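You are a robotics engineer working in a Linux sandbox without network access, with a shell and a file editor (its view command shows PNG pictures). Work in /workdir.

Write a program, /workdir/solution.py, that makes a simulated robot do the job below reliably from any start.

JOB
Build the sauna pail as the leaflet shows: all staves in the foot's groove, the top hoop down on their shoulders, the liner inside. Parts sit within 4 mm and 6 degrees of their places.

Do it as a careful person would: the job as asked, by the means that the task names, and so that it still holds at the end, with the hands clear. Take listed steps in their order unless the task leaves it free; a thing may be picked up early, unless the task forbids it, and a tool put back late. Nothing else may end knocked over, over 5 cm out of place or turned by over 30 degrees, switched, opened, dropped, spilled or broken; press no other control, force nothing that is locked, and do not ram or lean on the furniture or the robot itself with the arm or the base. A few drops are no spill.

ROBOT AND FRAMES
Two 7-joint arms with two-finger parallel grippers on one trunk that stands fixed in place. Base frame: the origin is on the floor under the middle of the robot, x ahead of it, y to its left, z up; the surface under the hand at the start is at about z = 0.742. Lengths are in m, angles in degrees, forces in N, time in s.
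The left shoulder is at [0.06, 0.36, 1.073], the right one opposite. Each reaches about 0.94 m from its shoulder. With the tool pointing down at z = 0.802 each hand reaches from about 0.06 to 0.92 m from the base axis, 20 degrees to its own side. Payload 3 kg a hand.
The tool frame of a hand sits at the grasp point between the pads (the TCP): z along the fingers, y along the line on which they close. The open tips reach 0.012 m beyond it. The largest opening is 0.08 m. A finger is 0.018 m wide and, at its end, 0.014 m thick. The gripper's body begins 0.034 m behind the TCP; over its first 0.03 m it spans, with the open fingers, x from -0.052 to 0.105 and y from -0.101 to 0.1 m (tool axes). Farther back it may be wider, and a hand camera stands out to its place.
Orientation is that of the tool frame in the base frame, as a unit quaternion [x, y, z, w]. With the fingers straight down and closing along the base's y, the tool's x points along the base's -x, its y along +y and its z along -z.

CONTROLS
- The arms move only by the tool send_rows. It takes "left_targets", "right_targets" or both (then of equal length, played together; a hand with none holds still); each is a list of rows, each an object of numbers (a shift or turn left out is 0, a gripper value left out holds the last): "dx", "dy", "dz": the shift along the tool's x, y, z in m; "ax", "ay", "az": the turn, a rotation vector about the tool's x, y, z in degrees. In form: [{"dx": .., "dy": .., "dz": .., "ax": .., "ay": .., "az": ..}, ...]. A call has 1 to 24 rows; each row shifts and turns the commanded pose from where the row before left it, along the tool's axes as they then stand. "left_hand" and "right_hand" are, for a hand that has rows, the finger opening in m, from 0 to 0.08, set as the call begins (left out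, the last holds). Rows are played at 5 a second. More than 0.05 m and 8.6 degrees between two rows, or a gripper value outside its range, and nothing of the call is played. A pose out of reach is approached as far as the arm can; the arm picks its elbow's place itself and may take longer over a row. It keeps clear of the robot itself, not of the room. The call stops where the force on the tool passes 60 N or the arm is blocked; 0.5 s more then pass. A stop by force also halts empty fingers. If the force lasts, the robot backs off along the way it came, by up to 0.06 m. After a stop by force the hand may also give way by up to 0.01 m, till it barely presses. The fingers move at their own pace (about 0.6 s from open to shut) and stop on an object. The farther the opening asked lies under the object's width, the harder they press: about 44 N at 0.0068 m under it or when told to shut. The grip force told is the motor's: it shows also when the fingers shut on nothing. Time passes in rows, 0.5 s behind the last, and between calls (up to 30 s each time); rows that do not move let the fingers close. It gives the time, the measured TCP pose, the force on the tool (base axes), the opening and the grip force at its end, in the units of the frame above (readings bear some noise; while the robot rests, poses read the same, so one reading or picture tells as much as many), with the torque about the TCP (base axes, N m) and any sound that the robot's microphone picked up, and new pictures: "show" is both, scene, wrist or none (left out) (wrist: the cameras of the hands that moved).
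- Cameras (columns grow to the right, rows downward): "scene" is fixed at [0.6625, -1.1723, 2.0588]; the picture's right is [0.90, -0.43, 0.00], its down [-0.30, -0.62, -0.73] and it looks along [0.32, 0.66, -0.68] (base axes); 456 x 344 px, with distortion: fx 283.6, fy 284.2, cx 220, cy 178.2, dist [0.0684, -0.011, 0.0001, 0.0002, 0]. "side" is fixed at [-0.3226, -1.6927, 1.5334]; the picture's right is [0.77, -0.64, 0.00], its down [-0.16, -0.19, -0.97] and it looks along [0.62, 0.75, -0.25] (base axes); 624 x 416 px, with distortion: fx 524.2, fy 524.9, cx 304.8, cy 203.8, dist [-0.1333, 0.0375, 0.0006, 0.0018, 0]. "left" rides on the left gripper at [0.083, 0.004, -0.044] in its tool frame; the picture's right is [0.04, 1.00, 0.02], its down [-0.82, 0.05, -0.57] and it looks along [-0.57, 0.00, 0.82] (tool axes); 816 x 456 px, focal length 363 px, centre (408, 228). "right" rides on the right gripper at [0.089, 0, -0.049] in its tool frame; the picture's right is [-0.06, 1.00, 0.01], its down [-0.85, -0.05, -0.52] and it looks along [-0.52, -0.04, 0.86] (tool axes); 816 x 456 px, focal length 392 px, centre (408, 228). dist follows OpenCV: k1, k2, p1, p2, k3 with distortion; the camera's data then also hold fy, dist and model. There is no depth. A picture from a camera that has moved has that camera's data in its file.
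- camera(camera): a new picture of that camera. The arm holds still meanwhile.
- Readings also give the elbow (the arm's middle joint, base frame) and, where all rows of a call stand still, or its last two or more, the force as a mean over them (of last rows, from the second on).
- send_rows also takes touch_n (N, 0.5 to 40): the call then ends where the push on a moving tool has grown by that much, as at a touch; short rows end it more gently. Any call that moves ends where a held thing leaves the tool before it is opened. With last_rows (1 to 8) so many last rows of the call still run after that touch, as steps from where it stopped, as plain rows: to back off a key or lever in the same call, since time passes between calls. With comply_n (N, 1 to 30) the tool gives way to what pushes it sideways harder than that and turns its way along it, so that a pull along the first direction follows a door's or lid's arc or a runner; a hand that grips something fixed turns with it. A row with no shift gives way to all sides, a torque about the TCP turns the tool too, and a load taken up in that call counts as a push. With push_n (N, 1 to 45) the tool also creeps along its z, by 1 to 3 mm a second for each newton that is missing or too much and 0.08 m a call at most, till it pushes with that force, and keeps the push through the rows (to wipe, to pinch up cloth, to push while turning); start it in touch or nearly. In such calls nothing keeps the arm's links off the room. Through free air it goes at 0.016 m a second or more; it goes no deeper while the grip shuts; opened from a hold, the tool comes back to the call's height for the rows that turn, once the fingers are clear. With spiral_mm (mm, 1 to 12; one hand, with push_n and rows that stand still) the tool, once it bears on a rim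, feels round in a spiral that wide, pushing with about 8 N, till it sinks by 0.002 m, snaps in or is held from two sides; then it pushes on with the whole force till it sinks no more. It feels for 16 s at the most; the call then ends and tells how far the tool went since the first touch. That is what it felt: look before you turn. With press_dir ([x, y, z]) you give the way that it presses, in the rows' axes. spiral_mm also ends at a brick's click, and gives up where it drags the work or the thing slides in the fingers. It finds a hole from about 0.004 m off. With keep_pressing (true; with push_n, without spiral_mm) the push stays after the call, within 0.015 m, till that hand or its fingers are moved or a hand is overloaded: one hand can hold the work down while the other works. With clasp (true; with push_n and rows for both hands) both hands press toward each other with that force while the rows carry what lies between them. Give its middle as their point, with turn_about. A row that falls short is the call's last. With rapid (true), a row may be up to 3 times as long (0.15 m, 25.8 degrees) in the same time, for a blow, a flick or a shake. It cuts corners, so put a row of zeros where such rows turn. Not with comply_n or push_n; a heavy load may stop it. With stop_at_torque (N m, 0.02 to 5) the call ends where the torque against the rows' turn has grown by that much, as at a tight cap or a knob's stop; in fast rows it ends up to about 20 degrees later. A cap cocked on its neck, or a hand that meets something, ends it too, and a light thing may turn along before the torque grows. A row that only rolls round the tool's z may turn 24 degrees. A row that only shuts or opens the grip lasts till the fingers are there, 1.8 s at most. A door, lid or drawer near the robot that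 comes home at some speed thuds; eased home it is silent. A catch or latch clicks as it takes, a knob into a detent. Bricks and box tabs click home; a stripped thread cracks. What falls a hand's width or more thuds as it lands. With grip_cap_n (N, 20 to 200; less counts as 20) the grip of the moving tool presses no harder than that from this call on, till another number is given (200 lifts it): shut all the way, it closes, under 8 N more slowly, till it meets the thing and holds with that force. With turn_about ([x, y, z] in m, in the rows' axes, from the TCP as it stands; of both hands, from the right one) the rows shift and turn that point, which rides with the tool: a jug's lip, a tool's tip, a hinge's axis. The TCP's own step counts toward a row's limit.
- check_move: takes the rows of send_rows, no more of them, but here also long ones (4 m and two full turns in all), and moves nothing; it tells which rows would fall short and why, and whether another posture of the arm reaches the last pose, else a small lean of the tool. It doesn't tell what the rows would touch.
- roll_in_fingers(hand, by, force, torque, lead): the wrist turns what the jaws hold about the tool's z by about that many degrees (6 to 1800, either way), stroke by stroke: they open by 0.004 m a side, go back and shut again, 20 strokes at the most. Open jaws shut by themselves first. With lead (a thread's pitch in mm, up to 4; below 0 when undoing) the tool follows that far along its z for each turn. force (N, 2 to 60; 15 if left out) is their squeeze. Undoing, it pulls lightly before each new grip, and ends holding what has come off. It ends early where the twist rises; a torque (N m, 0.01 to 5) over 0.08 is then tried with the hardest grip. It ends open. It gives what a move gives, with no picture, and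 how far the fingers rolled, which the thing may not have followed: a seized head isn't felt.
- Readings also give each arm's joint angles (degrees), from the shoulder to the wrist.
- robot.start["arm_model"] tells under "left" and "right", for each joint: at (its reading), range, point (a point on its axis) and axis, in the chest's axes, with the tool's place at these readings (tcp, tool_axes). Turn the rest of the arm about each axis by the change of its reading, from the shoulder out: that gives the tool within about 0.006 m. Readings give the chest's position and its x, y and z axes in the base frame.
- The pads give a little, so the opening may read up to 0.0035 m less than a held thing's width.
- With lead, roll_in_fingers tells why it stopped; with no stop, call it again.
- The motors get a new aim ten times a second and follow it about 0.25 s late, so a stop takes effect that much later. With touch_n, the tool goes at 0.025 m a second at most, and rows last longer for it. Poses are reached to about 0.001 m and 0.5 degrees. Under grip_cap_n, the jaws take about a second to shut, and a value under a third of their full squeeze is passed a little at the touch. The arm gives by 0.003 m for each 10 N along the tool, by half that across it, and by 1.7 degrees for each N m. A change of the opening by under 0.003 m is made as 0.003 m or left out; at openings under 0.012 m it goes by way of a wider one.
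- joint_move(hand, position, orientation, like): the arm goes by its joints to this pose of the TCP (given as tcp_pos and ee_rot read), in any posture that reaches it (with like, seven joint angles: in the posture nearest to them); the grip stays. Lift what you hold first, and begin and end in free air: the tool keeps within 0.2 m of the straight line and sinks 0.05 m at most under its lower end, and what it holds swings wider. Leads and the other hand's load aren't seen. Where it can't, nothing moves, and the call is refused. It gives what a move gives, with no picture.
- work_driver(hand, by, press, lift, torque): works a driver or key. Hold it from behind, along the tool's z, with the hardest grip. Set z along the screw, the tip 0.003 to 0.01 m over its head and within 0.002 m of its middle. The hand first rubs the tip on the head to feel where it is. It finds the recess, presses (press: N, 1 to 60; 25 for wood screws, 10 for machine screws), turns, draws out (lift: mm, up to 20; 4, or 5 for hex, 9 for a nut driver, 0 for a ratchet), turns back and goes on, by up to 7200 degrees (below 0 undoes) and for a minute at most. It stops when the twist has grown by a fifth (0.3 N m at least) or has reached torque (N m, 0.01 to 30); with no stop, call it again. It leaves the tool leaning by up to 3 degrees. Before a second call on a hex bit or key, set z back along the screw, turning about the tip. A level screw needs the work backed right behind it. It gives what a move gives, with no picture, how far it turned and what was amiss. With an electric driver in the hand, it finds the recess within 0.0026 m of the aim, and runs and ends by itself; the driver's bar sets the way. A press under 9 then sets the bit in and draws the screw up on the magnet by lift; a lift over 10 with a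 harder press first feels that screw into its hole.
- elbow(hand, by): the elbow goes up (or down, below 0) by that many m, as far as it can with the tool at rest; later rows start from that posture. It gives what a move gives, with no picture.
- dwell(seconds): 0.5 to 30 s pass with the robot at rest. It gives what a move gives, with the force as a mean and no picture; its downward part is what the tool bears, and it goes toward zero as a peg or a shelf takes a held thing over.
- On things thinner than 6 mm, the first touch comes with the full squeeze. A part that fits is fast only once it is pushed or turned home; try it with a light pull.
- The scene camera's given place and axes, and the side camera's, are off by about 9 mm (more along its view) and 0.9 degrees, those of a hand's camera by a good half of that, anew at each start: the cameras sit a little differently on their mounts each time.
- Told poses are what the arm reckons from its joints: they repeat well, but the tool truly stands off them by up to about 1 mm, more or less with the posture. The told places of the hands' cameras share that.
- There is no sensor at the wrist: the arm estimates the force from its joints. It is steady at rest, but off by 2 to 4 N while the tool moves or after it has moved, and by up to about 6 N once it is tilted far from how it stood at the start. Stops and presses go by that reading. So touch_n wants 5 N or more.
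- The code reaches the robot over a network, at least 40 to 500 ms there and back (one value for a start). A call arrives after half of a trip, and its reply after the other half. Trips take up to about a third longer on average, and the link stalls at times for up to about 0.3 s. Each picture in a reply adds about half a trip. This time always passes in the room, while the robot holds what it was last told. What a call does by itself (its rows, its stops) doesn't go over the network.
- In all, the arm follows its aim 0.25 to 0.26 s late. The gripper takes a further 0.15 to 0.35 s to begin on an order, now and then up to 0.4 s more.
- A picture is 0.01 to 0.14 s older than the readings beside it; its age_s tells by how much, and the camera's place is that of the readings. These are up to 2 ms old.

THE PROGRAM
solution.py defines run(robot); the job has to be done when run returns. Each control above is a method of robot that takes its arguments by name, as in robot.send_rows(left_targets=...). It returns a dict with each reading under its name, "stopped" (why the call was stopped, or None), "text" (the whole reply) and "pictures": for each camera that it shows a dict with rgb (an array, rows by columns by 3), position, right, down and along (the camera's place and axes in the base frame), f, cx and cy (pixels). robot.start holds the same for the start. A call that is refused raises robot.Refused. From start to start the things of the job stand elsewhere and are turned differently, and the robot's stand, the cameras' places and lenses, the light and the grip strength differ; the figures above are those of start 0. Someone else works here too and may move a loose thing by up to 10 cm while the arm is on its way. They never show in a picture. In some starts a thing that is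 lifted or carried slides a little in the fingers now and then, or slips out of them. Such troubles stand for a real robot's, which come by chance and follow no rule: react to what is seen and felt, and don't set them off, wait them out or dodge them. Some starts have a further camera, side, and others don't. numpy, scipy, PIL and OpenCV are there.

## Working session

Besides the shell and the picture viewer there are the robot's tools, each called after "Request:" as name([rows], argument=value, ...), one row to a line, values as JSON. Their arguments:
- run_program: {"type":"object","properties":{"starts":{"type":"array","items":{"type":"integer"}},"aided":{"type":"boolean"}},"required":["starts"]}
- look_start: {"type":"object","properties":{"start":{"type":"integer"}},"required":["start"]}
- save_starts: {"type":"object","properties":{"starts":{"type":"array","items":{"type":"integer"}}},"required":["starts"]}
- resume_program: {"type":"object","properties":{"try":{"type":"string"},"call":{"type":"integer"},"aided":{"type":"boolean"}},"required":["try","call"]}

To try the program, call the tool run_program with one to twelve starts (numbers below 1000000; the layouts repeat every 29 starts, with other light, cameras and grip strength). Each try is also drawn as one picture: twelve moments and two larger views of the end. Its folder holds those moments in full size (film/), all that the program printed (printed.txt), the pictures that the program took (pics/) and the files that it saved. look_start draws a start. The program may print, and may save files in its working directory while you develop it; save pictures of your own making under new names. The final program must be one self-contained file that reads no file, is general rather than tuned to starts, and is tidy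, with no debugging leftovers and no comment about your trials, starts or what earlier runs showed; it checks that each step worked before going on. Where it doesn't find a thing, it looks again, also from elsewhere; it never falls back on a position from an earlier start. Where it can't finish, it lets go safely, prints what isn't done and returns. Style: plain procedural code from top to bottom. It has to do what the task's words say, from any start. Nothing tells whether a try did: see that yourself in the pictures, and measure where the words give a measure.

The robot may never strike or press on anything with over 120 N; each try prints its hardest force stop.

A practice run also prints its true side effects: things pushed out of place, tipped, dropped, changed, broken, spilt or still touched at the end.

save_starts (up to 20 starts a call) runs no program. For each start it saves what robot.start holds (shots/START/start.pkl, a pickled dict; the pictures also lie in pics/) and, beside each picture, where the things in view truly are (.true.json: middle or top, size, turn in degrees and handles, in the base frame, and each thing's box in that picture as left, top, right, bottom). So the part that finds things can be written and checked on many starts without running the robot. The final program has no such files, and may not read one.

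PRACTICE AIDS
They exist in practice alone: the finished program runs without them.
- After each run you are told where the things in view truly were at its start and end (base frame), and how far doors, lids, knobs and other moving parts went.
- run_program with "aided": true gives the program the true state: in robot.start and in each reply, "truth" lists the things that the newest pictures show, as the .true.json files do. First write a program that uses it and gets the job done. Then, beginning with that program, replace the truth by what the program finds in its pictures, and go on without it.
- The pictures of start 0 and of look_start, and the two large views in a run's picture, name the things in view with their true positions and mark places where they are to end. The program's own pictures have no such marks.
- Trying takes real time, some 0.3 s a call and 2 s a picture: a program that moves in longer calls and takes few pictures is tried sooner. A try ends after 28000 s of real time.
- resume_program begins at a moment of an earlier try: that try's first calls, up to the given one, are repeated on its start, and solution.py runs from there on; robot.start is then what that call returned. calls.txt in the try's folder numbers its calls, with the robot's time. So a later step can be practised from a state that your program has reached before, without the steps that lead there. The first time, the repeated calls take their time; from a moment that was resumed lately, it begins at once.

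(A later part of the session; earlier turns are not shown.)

View /workdir/z.png

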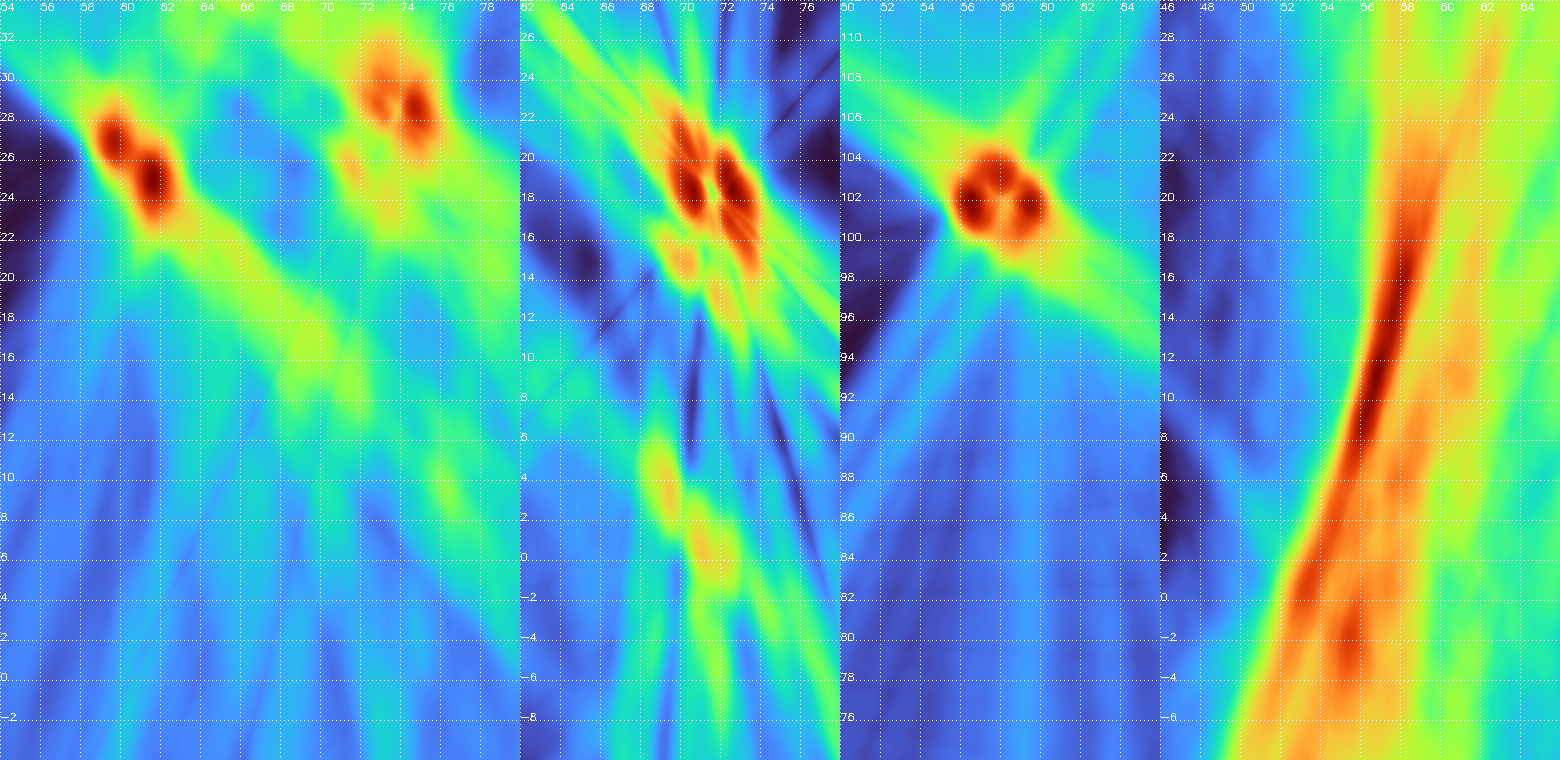

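```bash
cd /workdir
cat > dev/p1.py <<'E'
"""Build the staved sauna pail: handle stave, seven staves, top hoop, liner."""
import cv2
import numpy as np
from scipy.spatial import ConvexHull, cKDTree
from scipy.spatial.transform import Rotation

MM = 0.001
HANDS = ("right", "left")
SIDE = {"left": 1.0, "right": -1.0}
UP = np.array([0.0, 0.0, 1.0])
inv = np.linalg.inv
norm = np.linalg.norm


# ---------------------------------------------------------------- poses (4 x 4 matrices)

def frame(rotation, place):
    pose = np.eye(4)
    pose[:3, :3] = rotation
    pose[:3, 3] = place
    return pose


def shift(x, y, z):
    return frame(np.eye(3), (x, y, z))


def turn(axis, degrees):
    i, j = {"x": (1, 2), "y": (2, 0), "z": (0, 1)}[axis]
    pose = np.eye(4)
    pose[i, i] = pose[j, j] = np.cos(np.radians(degrees))
    pose[j, i] = np.sin(np.radians(degrees))
    pose[i, j] = -pose[j, i]
    return pose


def raised(pose, height):
    return shift(0, 0, height) @ pose


def apply(pose, points):
    return np.asarray(points) @ pose[:3, :3].T + pose[:3, 3]


def from_vector(vector):
    return frame(Rotation.from_rotvec(vector[3:]).as_matrix(), vector[:3])


def to_vector(pose):
    return np.r_[pose[:3, 3], Rotation.from_matrix(pose[:3, :3]).as_rotvec()]


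def difference(first, second):
    """Distance in m and angle in degrees between two poses."""
    vector = to_vector(inv(first) @ second)
    return norm(vector[:3]), np.degrees(norm(vector[3:]))


def tilt_of(pose):
    return np.degrees(np.arccos(np.clip(pose[2, 2], -1, 1)))


def unit(vectors):
    return vectors / np.maximum(norm(vectors, axis=-1, keepdims=True), 1e-12)


# ---------------------------------------------------------------- the arms

def shoulder(hand):
    return np.array([0.06, 0.36 * SIDE[hand], 1.073])


def tool_pose(place, heading, lean=(0.0, 0.0)):
    """Fingers down, turned by heading (0: camera toward the robot), then leaned about a level axis."""
    leaned = from_vector(np.r_[place, np.radians(lean), 0.0])
    return leaned @ turn("z", heading) @ turn("y", 180)


def tool_numbers(hand, pose):
    """The inverse of tool_pose, with the heading on the branch that the wrist can reach."""
    axis = np.cross(-UP, pose[:3, 2])
    lean = unit(axis) * np.arctan2(norm(axis), -pose[2, 2])
    level = Rotation.from_rotvec(-lean).as_matrix() @ pose[:3, :3]
    out = pose[:3, 3] - shoulder(hand)
    middle = np.degrees(np.arctan2(out[1], out[0])) + 45
    heading = np.degrees(np.arctan2(-level[1, 0], -level[0, 0]))
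    return np.r_[pose[:3, 3], middle + (heading - middle + 180) % 360 - 180, np.degrees(lean[:2])]


def spare_reach(hand, pose):
    """What is left at this pose of the arm's length (m) and of the wrist's roll (degrees)."""
    along = pose[:3, 2]
    flange = pose[:3, 3] - 0.2073 * along - shoulder(hand)
    wrist = flange - 0.088 * unit(flange - (flange @ along) * along)
    length = norm(wrist)
    bend = np.arccos(np.clip((length ** 2 + 0.3928 ** 2 - 0.3266 ** 2) / (2 * length * 0.3928), -1, 1)) + 0.21
    forearm = np.cos(bend) * wrist / length - np.sin(bend) * UP
    outward = unit(forearm - (forearm @ along) * along)
    roll = np.degrees(np.arctan2(outward @ pose[:3, 1], -outward @ pose[:3, 0]))
    return 0.7194 - norm(flange - 0.088 * outward), 164 - abs((roll + 225) % 360 - 180)


def note_reply(job, reply):
    job["reply"] = reply
    for hand in HANDS:
        rotation = Rotation.from_quat(reply[hand + "_ee_rot"]).as_matrix()
        job["tool"][hand] = frame(rotation, reply[hand + "_tcp_pos"])


def between(hand, start, goals, step, degrees):
    """Poses along straight legs through the goals, at most a step and so many degrees apart."""
    poses = []
    here = tool_numbers(hand, start)
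    for goal in goals:
        there = tool_numbers(hand, goal)
        change = there - here
        count = int(max(1, np.ceil(norm(change[:3]) / step), np.ceil((abs(change[3]) + norm(change[4:])) / degrees)))
        for numbers in np.linspace(here, there, count + 1)[1:]:
            poses.append(tool_pose(numbers[:3], numbers[3], numbers[4:]))
        here = there
    return poses


def as_rows(start, poses):
    rows = []
    for before, after in zip([start] + poses, poses):
        vector = to_vector(inv(before) @ after)
        values = np.r_[vector[:3], np.degrees(vector[3:])]
        rows.append(dict(zip(("dx", "dy", "dz", "ax", "ay", "az"), map(float, values))))
    return rows

E
cat > dev/x1.py <<'E'
def mv(job,hand,goals,step=0.04,deg=8,base='aim',**kw):
    start=job['aim'][hand] if base=='aim' else job['tool'][hand]
    poses=between(hand,start,goals,step,deg); rows=as_rows(start,poses)
    for i in range(0,len(rows),24):
        note_reply(job,job['robot'].send_rows(**{hand+'_targets':rows[i:i+24]},**kw))
        if job['reply']['stopped']: break
    r=job['reply']; T=job['tool'][hand]
    job['aim'][hand]=T if r['stopped'] else goals[-1]
    print(hand[0],'t%.0f'%r['time_s'],'err',np.round((T-goals[-1])[:3,3]*1e3,1),np.round(np.degrees(to_vector(T@inv(goals[-1]))[3:]),2),'F',r[hand+'_wrist_force'],'w',r[hand+'_gripper_width'],r[hand+'_grip_force'],r['stopped'],'j7',r[hand+'_joint angles'][6],np.round(spare_reach(hand,T),3),r.get('sound',''))
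    return r
def tp(t):
    return shift(t['centre'][0],t['centre'][1],t['foot_top_z'][0])@turn('z',t['yaw'])
def run(robot):
    job=dict(robot=robot,tool={}); note_reply(job,robot.start); job['aim']=dict(job['tool'])
    h='right'
    A=tool_pose([.6,-.3,1.0],0)
    mv(job,h,[A]); mv(job,h,[A]); mv(job,h,[A])
    print('small steps')
    for i in range(6): mv(job,h,[shift(.0003*(i+1),.0003*(i+1),0)@A])
    for i in range(6): mv(job,h,[shift(.0003*(5-i),.0003*(5-i),0)@A])
    print('big')
    rng=np.random.default_rng(0)
    for i in range(10):
        B=tool_pose(np.array([.65,-.3,1.03])+rng.uniform(-1,1,3)*[.1,.1,.03],rng.uniform(-80,120),rng.uniform(-15,15,2))
        mv(job,h,[B])
        if i%3==0: mv(job,h,[B])
    mv(job,h,[A]); 
    for i in range(4): mv(job,h,[raised(A,-.005*(i+1))],step=.002)
    r=mv(job,h,[A],show='wrist'); print(r['text'],list(r))
E
cat dev/p1.py dev/x1.py > solution.py
```

```text
(no output)
```

Request:
run_program(starts=[14], aided=true)

```text
start 14: the program ran to its end; ended at 66 s after 36 calls; force stops 0; side effects: none; picture: runs/005_start14/film.png
truly, at the start (base frame, m): long handle stave middle [0.74, -0.366, 0.843], turned 77.0 degrees; pail stave middle [0.651, -0.361, 0.81], turned 90.0 degrees; pail stave middle [0.783, -0.083, 0.81], turned -94.0 degrees; pail stave middle [0.614, -0.336, 0.81], turned 77.0 degrees; pail stave middle [0.533, -0.307, 0.81], turned 74.0 degrees; pail stave middle [0.617, -0.044, 0.81], turned 77.0 degrees; pail stave middle [0.68, -0.059, 0.81], turned 77.0 degrees; pail stave middle [0.743, -0.074, 0.81], turned -103.0 degrees; copper top hoop middle [0.786, 0.064, 0.764], turned -76.0 degrees; black pail liner middle [0.658, -0.526, 0.808], turned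 46.0 degrees; pail foot middle [0.698, -0.21, 0.77], turned -103.0 degrees; pail work board middle [0.679, -0.205, 0.759], turned -103.0 degrees
truly, at the end (base frame, m): long handle stave middle [0.74, -0.366, 0.843], turned 77.0 degrees; pail stave middle [0.651, -0.361, 0.81], turned 90.0 degrees; pail stave middle [0.783, -0.083, 0.81], turned -94.0 degrees; pail stave middle [0.614, -0.336, 0.81], turned 77.0 degrees; pail stave middle [0.533, -0.307, 0.81], turned 74.0 degrees; pail stave middle [0.617, -0.044, 0.81], turned 77.0 degrees; pail stave middle [0.68, -0.059, 0.81], turned 77.0 degrees; pail stave middle [0.743, -0.074, 0.81], turned -103.0 degrees; copper top hoop middle [0.786, 0.064, 0.764], turned -76.0 degrees; black pail liner middle [0.658, -0.526, 0.808], turned 46.0 degrees; pail foot middle [0.698, -0.21, 0.77], turned -103.0 degrees; pail work board middle [0.679, -0.205, 0.759], turned -103.0 degrees
147.453] 
r t42 err [-0.7  0.   0.2] [-0.25  0.02  0.27] F [0.6, -1.8, -0.9] w 0.08 0.1 None j7 21.3 [ 0.193 98.595] 
r t43 err [-0.6 -0.2  0.2] [-0.25  0.02  0.27] F [0.3, -1.6, -1.0] w 0.08 0.1 None j7 21.0 [ 0.193 98.619] 
r t47 err [-0.7 -0.8  0.1] [ 0.13 -0.01  0.4 ] F [2.8, -1.7, -0.9] w 0.08 0.1 None j7 -88.5 [  0.158 121.674] 
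r t52 err [-0.4 -0.5  0.2] [-0.08 -0.17  0.03] F [-0.1, -1.3, 1.3] w 0.08 0.1 None j7 33.2 [ 0.3   98.697] 
r t56 err [-0.6 -0.9  0.4] [0.11 0.17 0.26] F [0.8, -1.1, -0.1] w 0.08 0.0 None j7 -69.9 [  0.27  148.658] 
r t57 err [-0.6 -0.7  0.5] [ 0.06  0.23 -0.  ] F [0.9, -1.1, -0.1] w 0.08 0.0 None j7 -69.7 [  0.269 149.087] 
r t60 err [-0.3 -0.4 -0.7] [0.11 0.   0.  ] F [1.8, -1.7, -0.1] w 0.08 0.0 None j7 6.4 [  0.245 112.883] 
r t61 err [-0.7 -1.  -0.3] [0.11 0.   0.  ] F [1.5, -2.0, 0.4] w 0.08 0.0 None j7 6.2 [  0.247 112.943] 
r t62 err [-0.6 -1.1 -0.7] [0.11 0.   0.  ] F [1.7, -1.8, 0.8] w 0.08 0.1 None j7 6.3 [  0.248 112.956] 
r t63 err [-0.7 -1.1 -0.6] [0.11 0.   0.  ] F [1.0, -2.2, 0.9] w 0.08 0.0 None j7 6.3 [  0.25  112.956] 
r t65 err [-1.3 -0.6 -0.1] [ 0.11 -0.11  0.  ] F [0.7, -1.3, 1.0] w 0.08 0.0 None j7 6.3 [  0.252 112.878] 
r t66 err [-0.5 -1.2 -0.9] [0.11 0.   0.  ] F [1.0, -3.8, -0.8] w 0.08 0.2 None j7 6.2 [  0.246 112.965] 
time_s: 65.6
left_tcp_pos: [0.4236, 0.5704, 1.0726]
left_ee_rot: [0.001, 1.0, 0.001, 0.0]
left_wrist_force: [0.8, 0.5, -0.7]
left_moment: [-0.02, 0.01, -0.06]
left_gripper_width: 0.08
left_grip_force: 0.2
left_joint angles: [-30.0, -22.2, 0.0, 141.7, -0.1, 60.5, -30.1]
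left_elbow: [0.023, 0.3381, 1.3972]
right_tcp_pos: [0.5995, -0.3012, 0.9991]
right_ee_rot: [0.0, 1.0, 0.001, 0.0]
right_wrist_force: [1.0, -3.8, -0.8]
right_moment: [0.45, -0.01, -0.04]
right_gripper_width: 0.08
right_grip_force: 0.2
right_joint angles: [4.1, 3.9, 2.1, 125.0, 0.0, 51.1, 6.2]
right_elbow: [0.163, -0.3499, 1.383]
right joints allow a turn about the tool's z of: [110.0, -210.0]
chest position: [-0.0, 0.0001, 1.0728]
chest axes: [[1.0, 0.0, -0.0001], [0.0, 1.0, 0.0], [0.0001, 0.0, 1.0]] ['stopped', 'text', 'time_s', 'left_tcp_pos', 'left_ee_rot', 'left_wrist_force', 'left_moment', 'left_gripper_width', 'left_grip_force', 'left_joint angles', 'left_elbow', 'right_tcp_pos', 'right_ee_rot', 'right_wrist_force', 'right_moment', 'right_gripper_width', 'right_grip_force', 'right_joint angles', 'right_elbow', "right joints allow a turn about the tool's z of", 'chest position', 'chest axes', 'truth', 'pictures']
```

```bash
cd /workdir; cut -c1-150 $(ls -d runs/* | tail -1)/printed.txt | sed 's/ w 0.0799 0.[0-9] None//' | head -38
```

```text
r t2 err [-0.8 -0.2 -0.2] [-0.    0.11  0.11] F [-0.9, -3.9, 0.2] w 0.08 0.0 None j7 6.6 [  0.245 112.806] 
r t2 err [-0.4 -0.1 -0.5] [-0.   -0.11  0.11] F [-1.1, -4.1, 0.4] w 0.08 0.1 None j7 6.6 [  0.246 112.76 ] 
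r t3 err [-0.3 -0.2 -0.4] [-0.   -0.11  0.11] F [-1.0, -4.1, 0.4] w 0.08 0.1 None j7 6.6 [  0.246 112.771] 
small steps
r t4 err [-0.6 -0.5 -0.4] [-0.   -0.11  0.11] F [-1.1, -4.0, 0.5] w 0.08 0.0 None j7 6.6 [  0.246 112.771] 
r t5 err [-0.9 -0.8 -0.4] [-0.   -0.11  0.11] F [-1.0, -4.1, 0.3] w 0.08 0.1 None j7 6.6 [  0.246 112.771] 
r t6 err [ 0.1 -0.4 -0.3] [-0.   -0.11  0.11] F [-0.6, -3.6, 0.3] w 0.08 0.1 None j7 6.7 [  0.244 112.713] 
r t7 err [-0.3 -0.8 -0.3] [-0.   -0.11  0.11] F [-0.7, -3.5, 0.5] w 0.08 0.0 None j7 6.7 [  0.244 112.723] 
r t8 err [-0.1  0.1 -0.3] [-0.   -0.11  0.11] F [-0.4, -3.1, 0.5] w 0.08 0.0 None j7 6.8 [  0.244 112.603] 
r t9 err [-0.5 -0.3 -0.3] [-0.   -0.11  0.11] F [-0.2, -3.1, 0.3] w 0.08 0.0 None j7 6.8 [  0.244 112.612] 
r t10 err [-0.2  0.  -0.3] [-0.   -0.11  0.11] F [-0.3, -3.1, 0.4] w 0.08 0.0 None j7 6.8 [  0.244 112.612] 
r t10 err [ 0.1  0.4 -0.3] [-0.   -0.11  0.11] F [-0.4, -3.0, 0.4] w 0.08 0.1 None j7 6.8 [  0.244 112.601] 
r t11 err [ 0.3 -0.6 -0.2] [-0.   -0.11  0.11] F [-0.7, -2.5, 0.5] w 0.08 0.1 None j7 6.7 [  0.244 112.737] 
r t12 err [ 0.6 -0.2 -0.2] [-0.   -0.11  0.11] F [-0.8, -2.6, 0.5] w 0.08 0.1 None j7 6.7 [  0.244 112.726] 
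r t13 err [-0.7 -0.6 -0.2] [-0.   -0.11  0.11] F [-0.3, -3.1, -0.2] w 0.08 0.1 None j7 6.6 [  0.246 112.781] 
r t14 err [-0.3 -0.2 -0.2] [-0.   -0.11  0.11] F [-0.2, -3.2, -0.1] w 0.08 0.1 None j7 6.6 [  0.245 112.771] 
big
r t17 err [-0.6 -0.3 -0.1] [0.04 0.09 0.06] F [2.1, -1.9, 1.1] w 0.08 0.0 None j7 71.2 [ 0.124 49.265] 
r t18 err [-0.5 -0.6 -0.4] [0.06 0.08 0.22] F [2.0, -1.9, 0.4] w 0.08 0.0 None j7 71.0 [ 0.124 49.432] 
r t24 err [-0.4 -0.5 -0.6] [0.13 0.05 0.22] F [-1.0, -3.2, 2.0] w 0.08 0.0 None j7 -104.0 [ 0.22  94.987] 
r t30 err [-0.6 -0.1 -0.5] [ 0.08  0.08 -0.16] F [1.2, -2.5, 0.0] w 0.08 0.0 None j7 34.5 [ 0.11 86.79] 
r t31 err [-1.2 -0.6  0.2] [ 0.04 -0.26  0.15] F [0.3, -1.7, 1.1] w 0.08 0.1 None j7 54.4 [ 0.222 66.951] 
r t32 err [-0.9 -0.9 -0.1] [-0.01 -0.11  0.26] F [0.5, -1.7, 0.8] w 0.08 0.1 None j7 54.3 [ 0.221 66.987] 
r t37 err [-0.4 -0.9  0.4] [-0.19 -0.04  0.38] F [0.8, -2.2, 0.4] w 0.08 0.1 None j7 -114.9 [ 0.142 90.23 ] 
r t40 err [-0.6 -0.5  0.5] [-0.19  0.23  0.24] F [-0.4, -3.3, 0.5] w 0.08 0.1 None j7 -60.2 [  0.182 147.453] 
r t42 err [-0.7  0.   0.2] [-0.25  0.02  0.27] F [0.6, -1.8, -0.9] w 0.08 0.1 None j7 21.3 [ 0.193 98.595] 
r t43 err [-0.6 -0.2  0.2] [-0.25  0.02  0.27] F [0.3, -1.6, -1.0] w 0.08 0.1 None j7 21.0 [ 0.193 98.619] 
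r t47 err [-0.7 -0.8  0.1] [ 0.13 -0.01  0.4 ] F [2.8, -1.7, -0.9] w 0.08 0.1 None j7 -88.5 [  0.158 121.674] 
r t52 err [-0.4 -0.5  0.2] [-0.08 -0.17  0.03] F [-0.1, -1.3, 1.3] w 0.08 0.1 None j7 33.2 [ 0.3   98.697] 
r t56 err [-0.6 -0.9  0.4] [0.11 0.17 0.26] F [0.8, -1.1, -0.1] w 0.08 0.0 None j7 -69.9 [  0.27  148.658] 
r t57 err [-0.6 -0.7  0.5] [ 0.06  0.23 -0.  ] F [0.9, -1.1, -0.1] w 0.08 0.0 None j7 -69.7 [  0.269 149.087] 
r t60 err [-0.3 -0.4 -0.7] [0.11 0.   0.  ] F [1.8, -1.7, -0.1] w 0.08 0.0 None j7 6.4 [  0.245 112.883] 
r t61 err [-0.7 -1.  -0.3] [0.11 0.   0.  ] F [1.5, -2.0, 0.4] w 0.08 0.0 None j7 6.2 [  0.247 112.943] 
r t62 err [-0.6 -1.1 -0.7] [0.11 0.   0.  ] F [1.7, -1.8, 0.8] w 0.08 0.1 None j7 6.3 [  0.248 112.956] 
r t63 err [-0.7 -1.1 -0.6] [0.11 0.   0.  ] F [1.0, -2.2, 0.9] w 0.08 0.0 None j7 6.3 [  0.25  112.956] 
r t65 err [-1.3 -0.6 -0.1] [ 0.11 -0.11  0.  ] F [0.7, -1.3, 1.0] w 0.08 0.0 None j7 6.3 [  0.252 112.878] 
r t66 err [-0.5 -1.2 -0.9] [0.11 0.   0.  ] F [1.0, -3.8, -0.8] w 0.08 0.2 None j7 6.2 [  0.246 112.965] 
time_s: 65.6
```

```bash
cd /workdir; cat > dev/p2.py <<'E'

# ---------------------------------------------------------------- shapes of the kit
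# Sizes are in mm for a kit of scale 1; the scale of the kit at hand is measured by the cameras.
# Each part's origin is the middle of its underside. A stave's shoulder faces its -y.

def rectangle_ring(outer_half, inner_half, outer_y, inner_y, z):
    return [(-outer_half, outer_y, z), (outer_half, outer_y, z), (inner_half, inner_y, z), (-inner_half, inner_y, z)]


def stave_ring(outer_y, z):
    return rectangle_ring(27.1 - 0.414 * outer_y, 25.05, outer_y, 4.9, z)


def regular_ring(apothem, z, sides=8):
    angles = (np.arange(sides) + 0.5) * 2 * np.pi / sides
    radius = apothem / np.cos(np.pi / sides)
    return np.c_[radius * np.cos(angles), radius * np.sin(angles), np.full(sides, z)]


def block(x, y, half_x, half_y, bottom, top):
    return np.array([rectangle_ring(half_x, half_x, -half_y, half_y, z) for z in (bottom, top)]) + (x, y, 0)


def wall_pieces(rings):
    rings = np.array(rings)
    return [rings[:, [i - 1, i]] for i in range(rings.shape[1])]


def loft_edges(rings, closed=False, spacing=4.0):
    """Points on the edges of the skin over these rings: place, direction and both faces' normals."""
    rings = np.array(rings, float)
    above, beside = np.roll(rings, -1, 0), np.roll(rings, -1, 1)
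    normals = unit(np.cross(beside - rings, above - rings))
    edges = []
    for level, i in np.ndindex(rings.shape[:2]):
        top = level == len(rings) - 1 and not closed
        lower = normals[level - 1, i] if level or closed else -UP
        edges.append((rings[level, i], beside[level, i], lower, UP if top else normals[level, i]))
        if not top:
            edges.append((rings[level, i], above[level, i], normals[level, i - 1], normals[level, i]))
    samples = []
    for start, end, first, second in edges:
        count = int(round(norm(end - start) / spacing - 0.25))
        for part in (np.arange(count) + 0.5) / max(count, 1):
            samples.append([(start + part * (end - start)) * MM, unit(end - start), first, second])
    return samples


def make_shape(edges, pieces):
    """Edge points, the planes of the convex pieces, and a cloud of points on the surface."""
    planes, cloud, corners = [], [], []
    for piece in pieces:
        hull = ConvexHull(np.reshape(piece, (-1, 3)) * MM)
        planes.append(np.unique(hull.equations.round(6), axis=0))
        corners.append(hull.points[hull.vertices])
        for a, b, c in hull.points[hull.simplices]:
            count = int(max(norm(b - a), norm(c - a), norm(c - b)) / (3 * MM)) + 1
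            i, j = np.triu_indices(count + 1)
            cloud.append(a + np.outer(i, b - a) / count + np.outer(count - j, c - a) / count)
    cloud = np.vstack(cloud)
    cloud = cloud[np.unique((cloud / (4 * MM)).round(), axis=0, return_index=True)[1]]
    return {"edges": np.array(edges), "planes": planes, "corners": corners, "cloud": np.vstack([cloud] + corners)}


def make_shapes():
    stave = [stave_ring(y, z) for y, z in ((-4.9, 0), (-4.9, 82), (-2.5, 82), (-2.5, 100), (0.5, 106))]
    grip = [rectangle_ring(half, half, -2.1, 4.9, z)
            for half, z in ((14, 103), (14, 130), (17, 160), (14, 168), (8, 172))]
    band = [regular_ring(*point) for point in ((74.6, 0), (74.6, 29), (73.2, 29), (72, 25.5), (72, 3))]
    disc = [regular_ring(*point) for point in ((61.6, 3), (61.6, 25), (59.7, 27))]
    hoop = [regular_ring(*point) for point in ((72.5, 0), (72.5, 17.2), (70.3, 17.2), (70.3, 0))]
    liner = [regular_ring(*point, 48) for point in ((54, 0), (59.4, 14), (59.4, 102), (56.5, 102), (56.5, 20))]
    rails = [block(x, y + side, 21, 3, 0, 17) for x in (-140, 140) for y in (-115, -51, 13, 77) for side in (-9, 9)]
    return {
        "stave": make_shape(loft_edges(stave), [stave[:2], stave[2:]]),
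        "handle": make_shape(loft_edges(stave) + loft_edges(grip), [stave[:2], stave[2:], grip[:2], grip[1:]]),
        "foot": make_shape(loft_edges(band + disc, spacing=6), wall_pieces(band) + [disc]),
        "hoop": make_shape(loft_edges(hoop, closed=True, spacing=6), wall_pieces(hoop)),
        "liner": make_shape(loft_edges(liner, spacing=6), [liner[:3]]),
        "rails": make_shape([], rails),
    }


SHAPES = make_shapes()
GROOVE_RADIUS, GROOVE_FLOOR, FOOT_TOP, DISC_TOP = 66.8, 3.0, 29.0, 27.0
SHOULDER, STAVE_TOP, HANDLE_TOP = 82.0, 106.0, 172.0
HOOP_RADIUS, HOOP_TOP, LINER_RADIUS, LINER_TOP = 71.4, 17.2, 58.0, 102.0


def kit_shift(job, x, y, z):
    return shift(*(job["scale"] * MM * np.array([x, y, z])))


def cloud_of(job, thing):
    return apply(thing["pose"], job["scale"] * SHAPES[thing["kind"]]["cloud"])


def gripper_boxes(job, hand, opening):
    """Lower and upper corners, in the tool frame, of the fingers (the first six), the body and the camera."""
    half = opening / 2 / MM
    boxes = []
    for wide, near, far, back, front in ((9, 0, 14, -5, 12), (10, 5, 20, -15, -5), (11, 8, 27, -34, -15)):
        boxes.append([(-wide, half + near, back), (wide, half + far, front)])
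        boxes.append([(-wide, -half - far, back), (wide, -half - near, front)])
    mount = job["mount"][hand]
    camera = mount[:3, 3] / MM - 16 * mount[:3, 2]
    boxes += [[(-22, -101, -44), (22, 101, -34)], [(-32, -104, -130), (32, 104, -44)],
              [(-52, -45, -84), (-30, 45, -44)], [(-50, -50, -200), (50, 50, -105)],
              [camera - (18, 15, 18), camera + (18, 15, 18)], [(30, -10, -95), (camera[0], 10, camera[2] + 5)]]
    return np.array(boxes) * MM

E
cat > dev/x2.py <<'E'
def move(job, hand, goals, step=0.04, degrees=8.0, opening=None, **options):
    start = job["aim"][hand]
    rows = as_rows(start, between(hand, start, goals, step, degrees))
    if opening is not None:
        options[hand + "_hand"] = float(opening)
    for first in range(0, len(rows), 24):
        note_reply(job, job["robot"].send_rows(**{hand + "_targets": rows[first:first + 24]}, **options))
        if job["reply"]["stopped"]:
            break
    r=job['reply']; T=job['tool'][hand]
    lag = to_vector(inv(goals[-1]) @ job["tool"][hand])
    job["aim"][hand] = T if r['stopped'] else goals[-1] @ from_vector(0.3 * lag)
    print('  ',hand[0],'t%.0f'%r['time_s'],'err',np.round((T-goals[-1])[:3,3]*1e3,1),'F',r[hand+'_wrist_force'],'w',r[hand+'_gripper_width'],r[hand+'_grip_force'],r['stopped'] or '',[l for l in r['text'].split('\n') if not l.startswith(('left','right','chest','time'))] or '')
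    return not r['stopped']
def clearance(job,hand,pose,opening,cloud):
    pts=apply(inv(pose),cloud); B=gripper_boxes(job,hand,opening)
    pts=pts[(abs(pts[:,:2])<.15).all(1)&(pts[:,2]<.03)]
    if not len(pts): return .02
    return min(.02,norm(np.maximum(np.maximum(B[:,None,0]-pts,pts-B[:,None,1]),0),axis=2).min())
def grip_at(spot,heading,lean,depth=0.0035):
    return spot@turn('z',heading)@turn('y',180+lean)@shift(0,0,-depth)
def grips(job,kind):
    o=[]
    for hd in (0,180):
        for lean in (0,-10,10,-15,15,-20,20,-25,25,-30,30,-40,40):
            c=(lean/20)**2; low=12*np.cos(np.radians(lean))+9*abs(np.sin(np.radians(lean)))
            if kind=='stave':
                for e in (0,-7,7,-13,13): o.append(dict(pose=grip_at(kit_shift(job,e,1.2,84)@shift(0,0,low*MM),hd,lean,0),open=.022,cost=c+(e/13)**2,style='face'))
                o.append(dict(pose=grip_at(kit_shift(job,0,-2.5,94),hd+90,lean),open=.075,cost=c+1,style='edge'))
            if kind=='handle':
                o.append(dict(pose=grip_at(kit_shift(job,0,1.4,152),hd,lean),open=.024,cost=c,style='face'))
                o.append(dict(pose=grip_at(kit_shift(job,0,1.4,156),hd+90,lean),open=.055,cost=c+2,style='neck'))
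            if kind=='hoop':
                for a in range(0,360,45): o.append(dict(pose=grip_at(turn('z',a)@kit_shift(job,0,HOOP_RADIUS,HOOP_TOP)@shift(0,0,(low-8)*MM),hd,lean,0),open=.02,cost=c*3,style='wall'))
            if kind=='liner':
                for a in range(0,360,45): o.append(dict(pose=grip_at(turn('z',a)@kit_shift(job,0,LINER_RADIUS,LINER_TOP)@shift(0,0,(low-15)*MM),hd,lean,0),open=.02,cost=c*3,style='wall'))
    return o
def cost_at(job,h,T,opening,cloud,up):
    c=0
    for P in (T,raised(T,up)):
        l,r=spare_reach(h,P)
        if l<.006 or r<3: return np.inf
        c=max(c,max(0,.03-l)*60+max(0,20-r)/20)
    d=clearance(job,h,T,opening,cloud)
    return np.inf if d<.003 else c+max(0,.008-d)*500
def tp(t):
    return shift(t['centre'][0],t['centre'][1],t['foot_top_z'][0])@turn('z',t['yaw'])
KIND={'long handle stave':'handle','pail stave':'stave','copper top hoop':'hoop','black pail liner':'liner','pail foot':'foot'}
def things(job):
    r=job['robot'].camera(camera='scene')
    return [dict(kind=KIND[t['name']],pose=tp(t),t=t) for t in r['truth'] if t['name'] in KIND]
def show(job,F,near):
    for t in things(job):
        if norm(t['pose'][:2,3]-near[:2,3])<.035 and t['kind']!='foot':
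            print('TRUE',t['kind'],np.round(to_vector(inv(near)@t['pose'])[:3]*1e3,1),'yaw',round(np.degrees(to_vector(inv(near)@t['pose'])[5])),'tilt',t['t']['tilt'],t['t']['foot_top_z'])
def run(robot):
    job=dict(robot=robot,tool={},mount={}); note_reply(job,robot.start); job['aim']=dict(job['tool'])
    for h in HANDS:
        c=robot.start['pictures'][h]; job['mount'][h]=inv(job['tool'][h])@frame(np.array([c['right'],c['down'],c['along']]).T,c['position'])
    job['scale']=k=[t for t in robot.start['truth'] if 'board' in t['name']][0]['size'][0]/.732
    F=[t for t in things(job) if t['kind']=='foot'][0]['pose']
    park={h:tool_pose([.4,F[1,3]+.38*SIDE[h],1.08],0) for h in HANDS}
    for h in HANDS: move(job,h,[park[h]])
    cur=None
    todo=[('handle',0)]+[('stave',j) for j in (1,2,3,4,7,6,5)]+[('hoop',0),('liner',0)]
    while todo:
        kind,j=todo[0]
        W=things(job); F=[t for t in W if t['kind']=='foot'][0]['pose']
        if kind in('stave','handle'): goals=[F@turn('z',180-45*j)@kit_shift(job,0,-GROOVE_RADIUS,GROOVE_FLOOR)]
        else: goals=[F@turn('z',a)@kit_shift(job,0,0,DISC_TOP if kind=='liner' else 3+106-17.2+9.5) for a in range(0,360,45)]
        best=(np.inf,)
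        for stage in (0,1):
          if stage: goals=[F@kit_shift(job,0,-125,0)@turn('z',a) for a in (0,180)]
          for t in W:
            if t['kind']!=kind or norm(t['pose'][:2,3]-F[:2,3])<.08: continue
            cloud=np.vstack([cloud_of(job,o) for o in W if o is not t])
            for h in HANDS:
                for g in grips(job,kind):
                    if g['style']=='edge' and not stage or g['cost']>best[0]: continue
                    c=g['cost']+cost_at(job,h,t['pose']@g['pose'],g['open'],cloud,.125)
                    if c>=best[0]: continue
                    for G in goals:
                        c2=c+cost_at(job,h,raised(G,.01 if kind=='hoop' else 0)@g['pose'],g['open']-.004,cloud,.125)
                        if c2<best[0]: best=(c2,t,h,g,G)
          if len(best)>1: break
        if len(best)==1: print('NO PLAN',kind,j); return
        if not stage: todo.pop(0)
        c,t,h,g,G=best; A=t['pose']@g['pose']; B=G@g['pose']
        print('==',kind,j,'stage',stage,h,g['style'],round(c,2),np.round(tool_numbers(h,A),2),np.round(tool_numbers(h,B),2),np.round(g['pose'][:3,3]*1e3))
        def high(h,T,z):
            T=T.copy(); T[2,3]=z
            while spare_reach(h,T)[0]<.008: T[:2,3]-=.003*unit((T[:3,3]-shoulder(h))[:2])
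            return T
        if cur and cur!=h: move(job,cur,[park[cur]])
        cur=h; z=F[2,3]+.22
        move(job,h,[high(h,job['aim'][h],z),high(h,A,z),raised(A,.04)],opening=g['open'])
        move(job,h,[A],step=.005,touch_n=8)
        move(job,h,[A],opening=0)
        move(job,h,[raised(A,.03)],step=.01)
        show(job,F,job['tool'][h]@inv(g['pose']))
        z=A[2,3]+.195
        off={'hoop':F[:3,1]*.01,'liner':-F[:3,1]*.01}.get(kind,-G[:3,1]*.005)*(1-stage)
        low=.01 if stage else {'hoop':.02,'liner':.092}.get(kind,.031)
        Bo=shift(*off)@B
        move(job,h,[raised(A,.125),high(h,A,z),high(h,Bo,z),raised(Bo,.125 if kind!='hoop' else .09)])
        move(job,h,[raised(Bo,low)],step=.005,touch_n=8)
        move(job,h,[raised(B,low)],step=.002)
        view=robot.camera(camera=h)
        show(job,F,job['tool'][h]@inv(g['pose']))
        ok=move(job,h,[raised(B,.004)],step=.003,touch_n=7)
        if ok: move(job,h,[raised(B,-.006)],step=.001,touch_n=6)
        move(job,h,[job['aim'][h]],opening=g['open']-.004)
        move(job,h,[raised(job['aim'][h],.03)],step=.01)
        move(job,h,[high(h,job['aim'][h],F[2,3]+.22)],show='wrist')
        show(job,F,G)
    for a in (-60,0,60):
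        move(job,h,[tool_pose(F[:3,3]+[0,0,.22],a)@shift(.1,0,0)],show='wrist')
E
cat dev/p1.py dev/p2.py dev/x2.py > solution.py; python3 -c "
import time;t=time.time()
import solution as s
print(time.time()-t,{k:(len(v['edges']),len(v['cloud'])) for k,v in s.SHAPES.items()})"
```

```text
0.5173811912536621 {'stave': (247, 917), 'handle': (401, 1297), 'foot': (704, 4130), 'hoop': (352, 824), 'liner': (1632, 4521), 'rails': (0, 2112)}
```

Request:
run_program(starts=[0], aided=true)

```text
start 0: the program crashed; ended at 4 s after 4 calls; force stops 0; side effects: none; picture: runs/006_start0/film.png
truly, at the start (base frame, m): long handle stave middle [0.755, -0.128, 0.839], turned 93.0 degrees; pail stave middle [0.826, -0.418, 0.806], turned -104.0 degrees; pail stave middle [0.761, -0.417, 0.806], turned -113.0 degrees; pail stave middle [0.725, -0.397, 0.806], turned 79.0 degrees; pail stave middle [0.903, -0.147, 0.806], turned -101.0 degrees; pail stave middle [0.716, -0.111, 0.806], turned 79.0 degrees; pail stave middle [0.662, -0.385, 0.806], turned -101.0 degrees; pail stave middle [0.821, -0.123, 0.806], turned 82.0 degrees; copper top hoop middle [0.813, 0.069, 0.762], turned 86.0 degrees; black pail liner middle [0.651, -0.575, 0.804], turned -40.0 degrees; pail foot middle [0.801, -0.27, 0.768], turned -101.0 degrees; pail work board middle [0.783, -0.266, 0.756], turned -101.0 degrees
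truly, at the end (base frame, m): long handle stave middle [0.755, -0.128, 0.839], turned 93.0 degrees; pail stave middle [0.826, -0.418, 0.806], turned -104.0 degrees; pail stave middle [0.761, -0.417, 0.806], turned -113.0 degrees; pail stave middle [0.725, -0.397, 0.806], turned 79.0 degrees; pail stave middle [0.903, -0.147, 0.806], turned -101.0 degrees; pail stave middle [0.716, -0.111, 0.806], turned 79.0 degrees; pail stave middle [0.662, -0.385, 0.806], turned -101.0 degrees; pail stave middle [0.821, -0.123, 0.806], turned 82.0 degrees; copper top hoop middle [0.813, 0.069, 0.762], turned 86.0 degrees; black pail liner middle [0.651, -0.575, 0.804], turned -40.0 degrees
   r t3 err [ 1.1  0.5 -0.7] F [-0.6, -1.0, -1.4] w 0.0799 0.1  
   l t4 err [ 0.  -0.1 -0.3] F [1.7, -1.8, -0.1] w 0.0799 0.0  
Traceback (most recent call last):
  File "solution.py", line 310, in run
    W=things(job); F=[t for t in W if t['kind']=='foot'][0]['pose']
                     ~~~~~~~~~~~~~~~~~~~~~~~~~~~~~~~~~~~^^^
IndexError: list index out of range
```

```bash
cd /workdir; f=$(ls -d runs/* | tail -1)/printed.txt; head -32 $f | cut -c1-260; tail -n +33 $f | grep -E '^(==|TRUE|NO)'
```

```text
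   r t3 err [ 1.1  0.5 -0.7] F [-0.6, -1.0, -1.4] w 0.0799 0.1  
   l t4 err [ 0.  -0.1 -0.3] F [1.7, -1.8, -0.1] w 0.0799 0.0  
Traceback (most recent call last):
  File "solution.py", line 310, in run
    W=things(job); F=[t for t in W if t['kind']=='foot'][0]['pose']
                     ~~~~~~~~~~~~~~~~~~~~~~~~~~~~~~~~~~~^^^
IndexError: list index out of range
```

```bash
cd /workdir; python3 - <<'E'
s=open('dev/x2.py').read()
s=s.replace("W=things(job); F=[t for t in W if t['kind']=='foot'][0]['pose']","W=things(job); print(len(W))")
open('dev/x2.py','w').write(s)
E
cat dev/p1.py dev/p2.py dev/x2.py > solution.py
```

```text
(no output)
```

Request:
run_program(starts=[0], aided=true)

```text
start 0: the program ran to its end; ended at 371 s after 215 calls; force stops 0; side effects: none; picture: runs/007_start0/film.png
truly, at the start (base frame, m): long handle stave middle [0.755, -0.128, 0.839], turned 93.0 degrees; pail stave middle [0.826, -0.418, 0.806], turned -104.0 degrees; pail stave middle [0.761, -0.417, 0.806], turned -113.0 degrees; pail stave middle [0.725, -0.397, 0.806], turned 79.0 degrees; pail stave middle [0.903, -0.147, 0.806], turned -101.0 degrees; pail stave middle [0.716, -0.111, 0.806], turned 79.0 degrees; pail stave middle [0.662, -0.385, 0.806], turned -101.0 degrees; pail stave middle [0.821, -0.123, 0.806], turned 82.0 degrees; copper top hoop middle [0.813, 0.069, 0.762], turned 86.0 degrees; black pail liner middle [0.651, -0.575, 0.804], turned -40.0 degrees; pail foot middle [0.801, -0.27, 0.768], turned -101.0 degrees; pail work board middle [0.783, -0.266, 0.756], turned -101.0 degrees
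truly, at the end (base frame, m): long handle stave middle [0.868, -0.283, 0.843], turned 79.0 degrees; pail stave middle [0.858, -0.234, 0.81], turned 124.0 degrees; pail stave middle [0.737, -0.257, 0.81], turned -101.0 degrees; pail stave middle [0.748, -0.307, 0.81], turned -56.0 degrees; pail stave middle [0.766, -0.215, 0.81], turned -146.0 degrees; pail stave middle [0.84, -0.325, 0.81], turned 34.0 degrees; pail stave middle [0.79, -0.335, 0.81], turned -11.0 degrees; pail stave middle [0.816, -0.206, 0.81], turned 169.0 degrees; copper top hoop middle [0.803, -0.268, 0.859], turned -11.0 degrees; black pail liner middle [0.801, -0.27, 0.831], turned 79.0 degrees; pail foot middle [0.802, -0.271, 0.768], turned -101.0 degrees; pail work board middle [0.783, -0.266, 0.756], turned -101.0 degrees; pail leaflet middle [1.147, -0.213, 0.874], turned -106.0 degrees
e tool got"]
   r t329 err [-2.   1.6  2.4] F [-14.7, 1.8, 8.5] w 0.004 44.0  
TRUE liner [ 0.2  1.4 -2.4] yaw 2 tilt 2 [0.763, 0.868]
   r t331 err [-1.7  1.7  8.7] F [-6.9, 0.6, 0.9] w 0.004 44.0 stopped in row 3 (right hand): the force on the tool changed by as much as was asked; the commanded pose now lies on the row's line, as far along as the tool got ["stopped in row 3 (right hand): the force on the tool changed by as much as was asked; the commanded pose now lies on the row's line, as far along as the tool got"]
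   r t332 err [0.  0.1 0. ] F [-1.1, 0.2, -2.3] w 0.016 0.2  
   r t334 err [ 2.2 -1.2 -0.6] F [-0.8, -0.6, -2.1] w 0.016 0.0  
   r t335 err [ 1.4 -1.5 -0.6] F [-0.3, 0.0, -1.9] w 0.016 0.1  
TRUE liner [ 1.9 11.9 -5. ] yaw 2 tilt 8 [0.748, 0.866]
11
== liner 0 stage 0 right wall 1.37 [ 0.61 -0.23  0.85 81.    0.   -0.  ] [ 0.74 -0.26  0.88 79.    0.   -0.  ] [ 0. 58. 99.]
   r t337 err [ 1.1 -0.7 -0.4] F [-1.0, -0.5, -1.8] w 0.0202 0.1  
   r t339 err [ 1.1 -0.3 -0.7] F [-1.1, 0.0, -0.1] w 0.0202 0.1  
   r t340 err [ 0.5 -0.1  4.4] F [-8.4, 1.1, 8.3] w 0.005 44.0  
   r t342 err [ 0.7 -0.7 -1.9] F [-1.0, -0.7, -1.9] w 0.0041 44.5  
TRUE liner [-0.2  1.7 -1.1] yaw 0 tilt 1 [0.775, 0.879]
   r t345 err [ 0.8 -0.5 -1.2] F [-1.8, -1.3, -2.0] w 0.0041 44.2  
   r t347 err [ 0.9 -0.7 -1.3] F [-1.2, -1.0, -1.5] w 0.0041 44.1  
   r t348 err [ 0.8 -0.4 -0.2] F [-0.9, 0.3, -1.6] w 0.0041 44.3  
TRUE hoop [  1.1  -3.2 -24.7] yaw -90 tilt 2 [0.847, 0.87]
TRUE liner [-0.8  1.5 -2.7] yaw 0 tilt 2 [0.869, 0.975]
   r t356 err [ 0.2 -0.8  0.1] F [-0.4, -0.8, -2.0] w 0.0041 44.1  
   r t358 err [ 0.6 -0.2  6. ] F [-0.3, 0.3, -0.3] w 0.0041 43.9 stopped in row 9 (right hand): the force on the tool changed by as much as was asked; the commanded pose now lies on the row's line, as far along as the tool got ["stopped in row 9 (right hand): the force on the tool changed by as much as was asked; the commanded pose now lies on the row's line, as far along as the tool got"]
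   r t359 err [-0.8 -0.8 -0.4] F [-0.7, 0.3, -0.4] w 0.016 0.1  
   r t361 err [-0.7 -0.1  0. ] F [-0.9, -0.7, -1.4] w 0.016 0.1  
   r t362 err [-0.2  0.1 -0.5] F [-0.6, 0.1, -0.8] w 0.016 0.0  
TRUE hoop [ 2.3 -1.6 67. ] yaw -90 tilt 2 [0.847, 0.871]
TRUE liner [-0.  0.  0.] yaw 0 tilt 0 [0.78, 0.882]
   r t366 err [ 0.1  0.3 -0.5] F [-1.3, -0.7, -2.0] w 0.016 0.1  
   r t368 err [0.3 0.1 0.1] F [-0.3, -0.6, -0.7] w 0.016 0.1  
   r t370 err [0.4 0.2 0.6] F [-0.5, 0.1, -0.5] w 0.016 0.0
```

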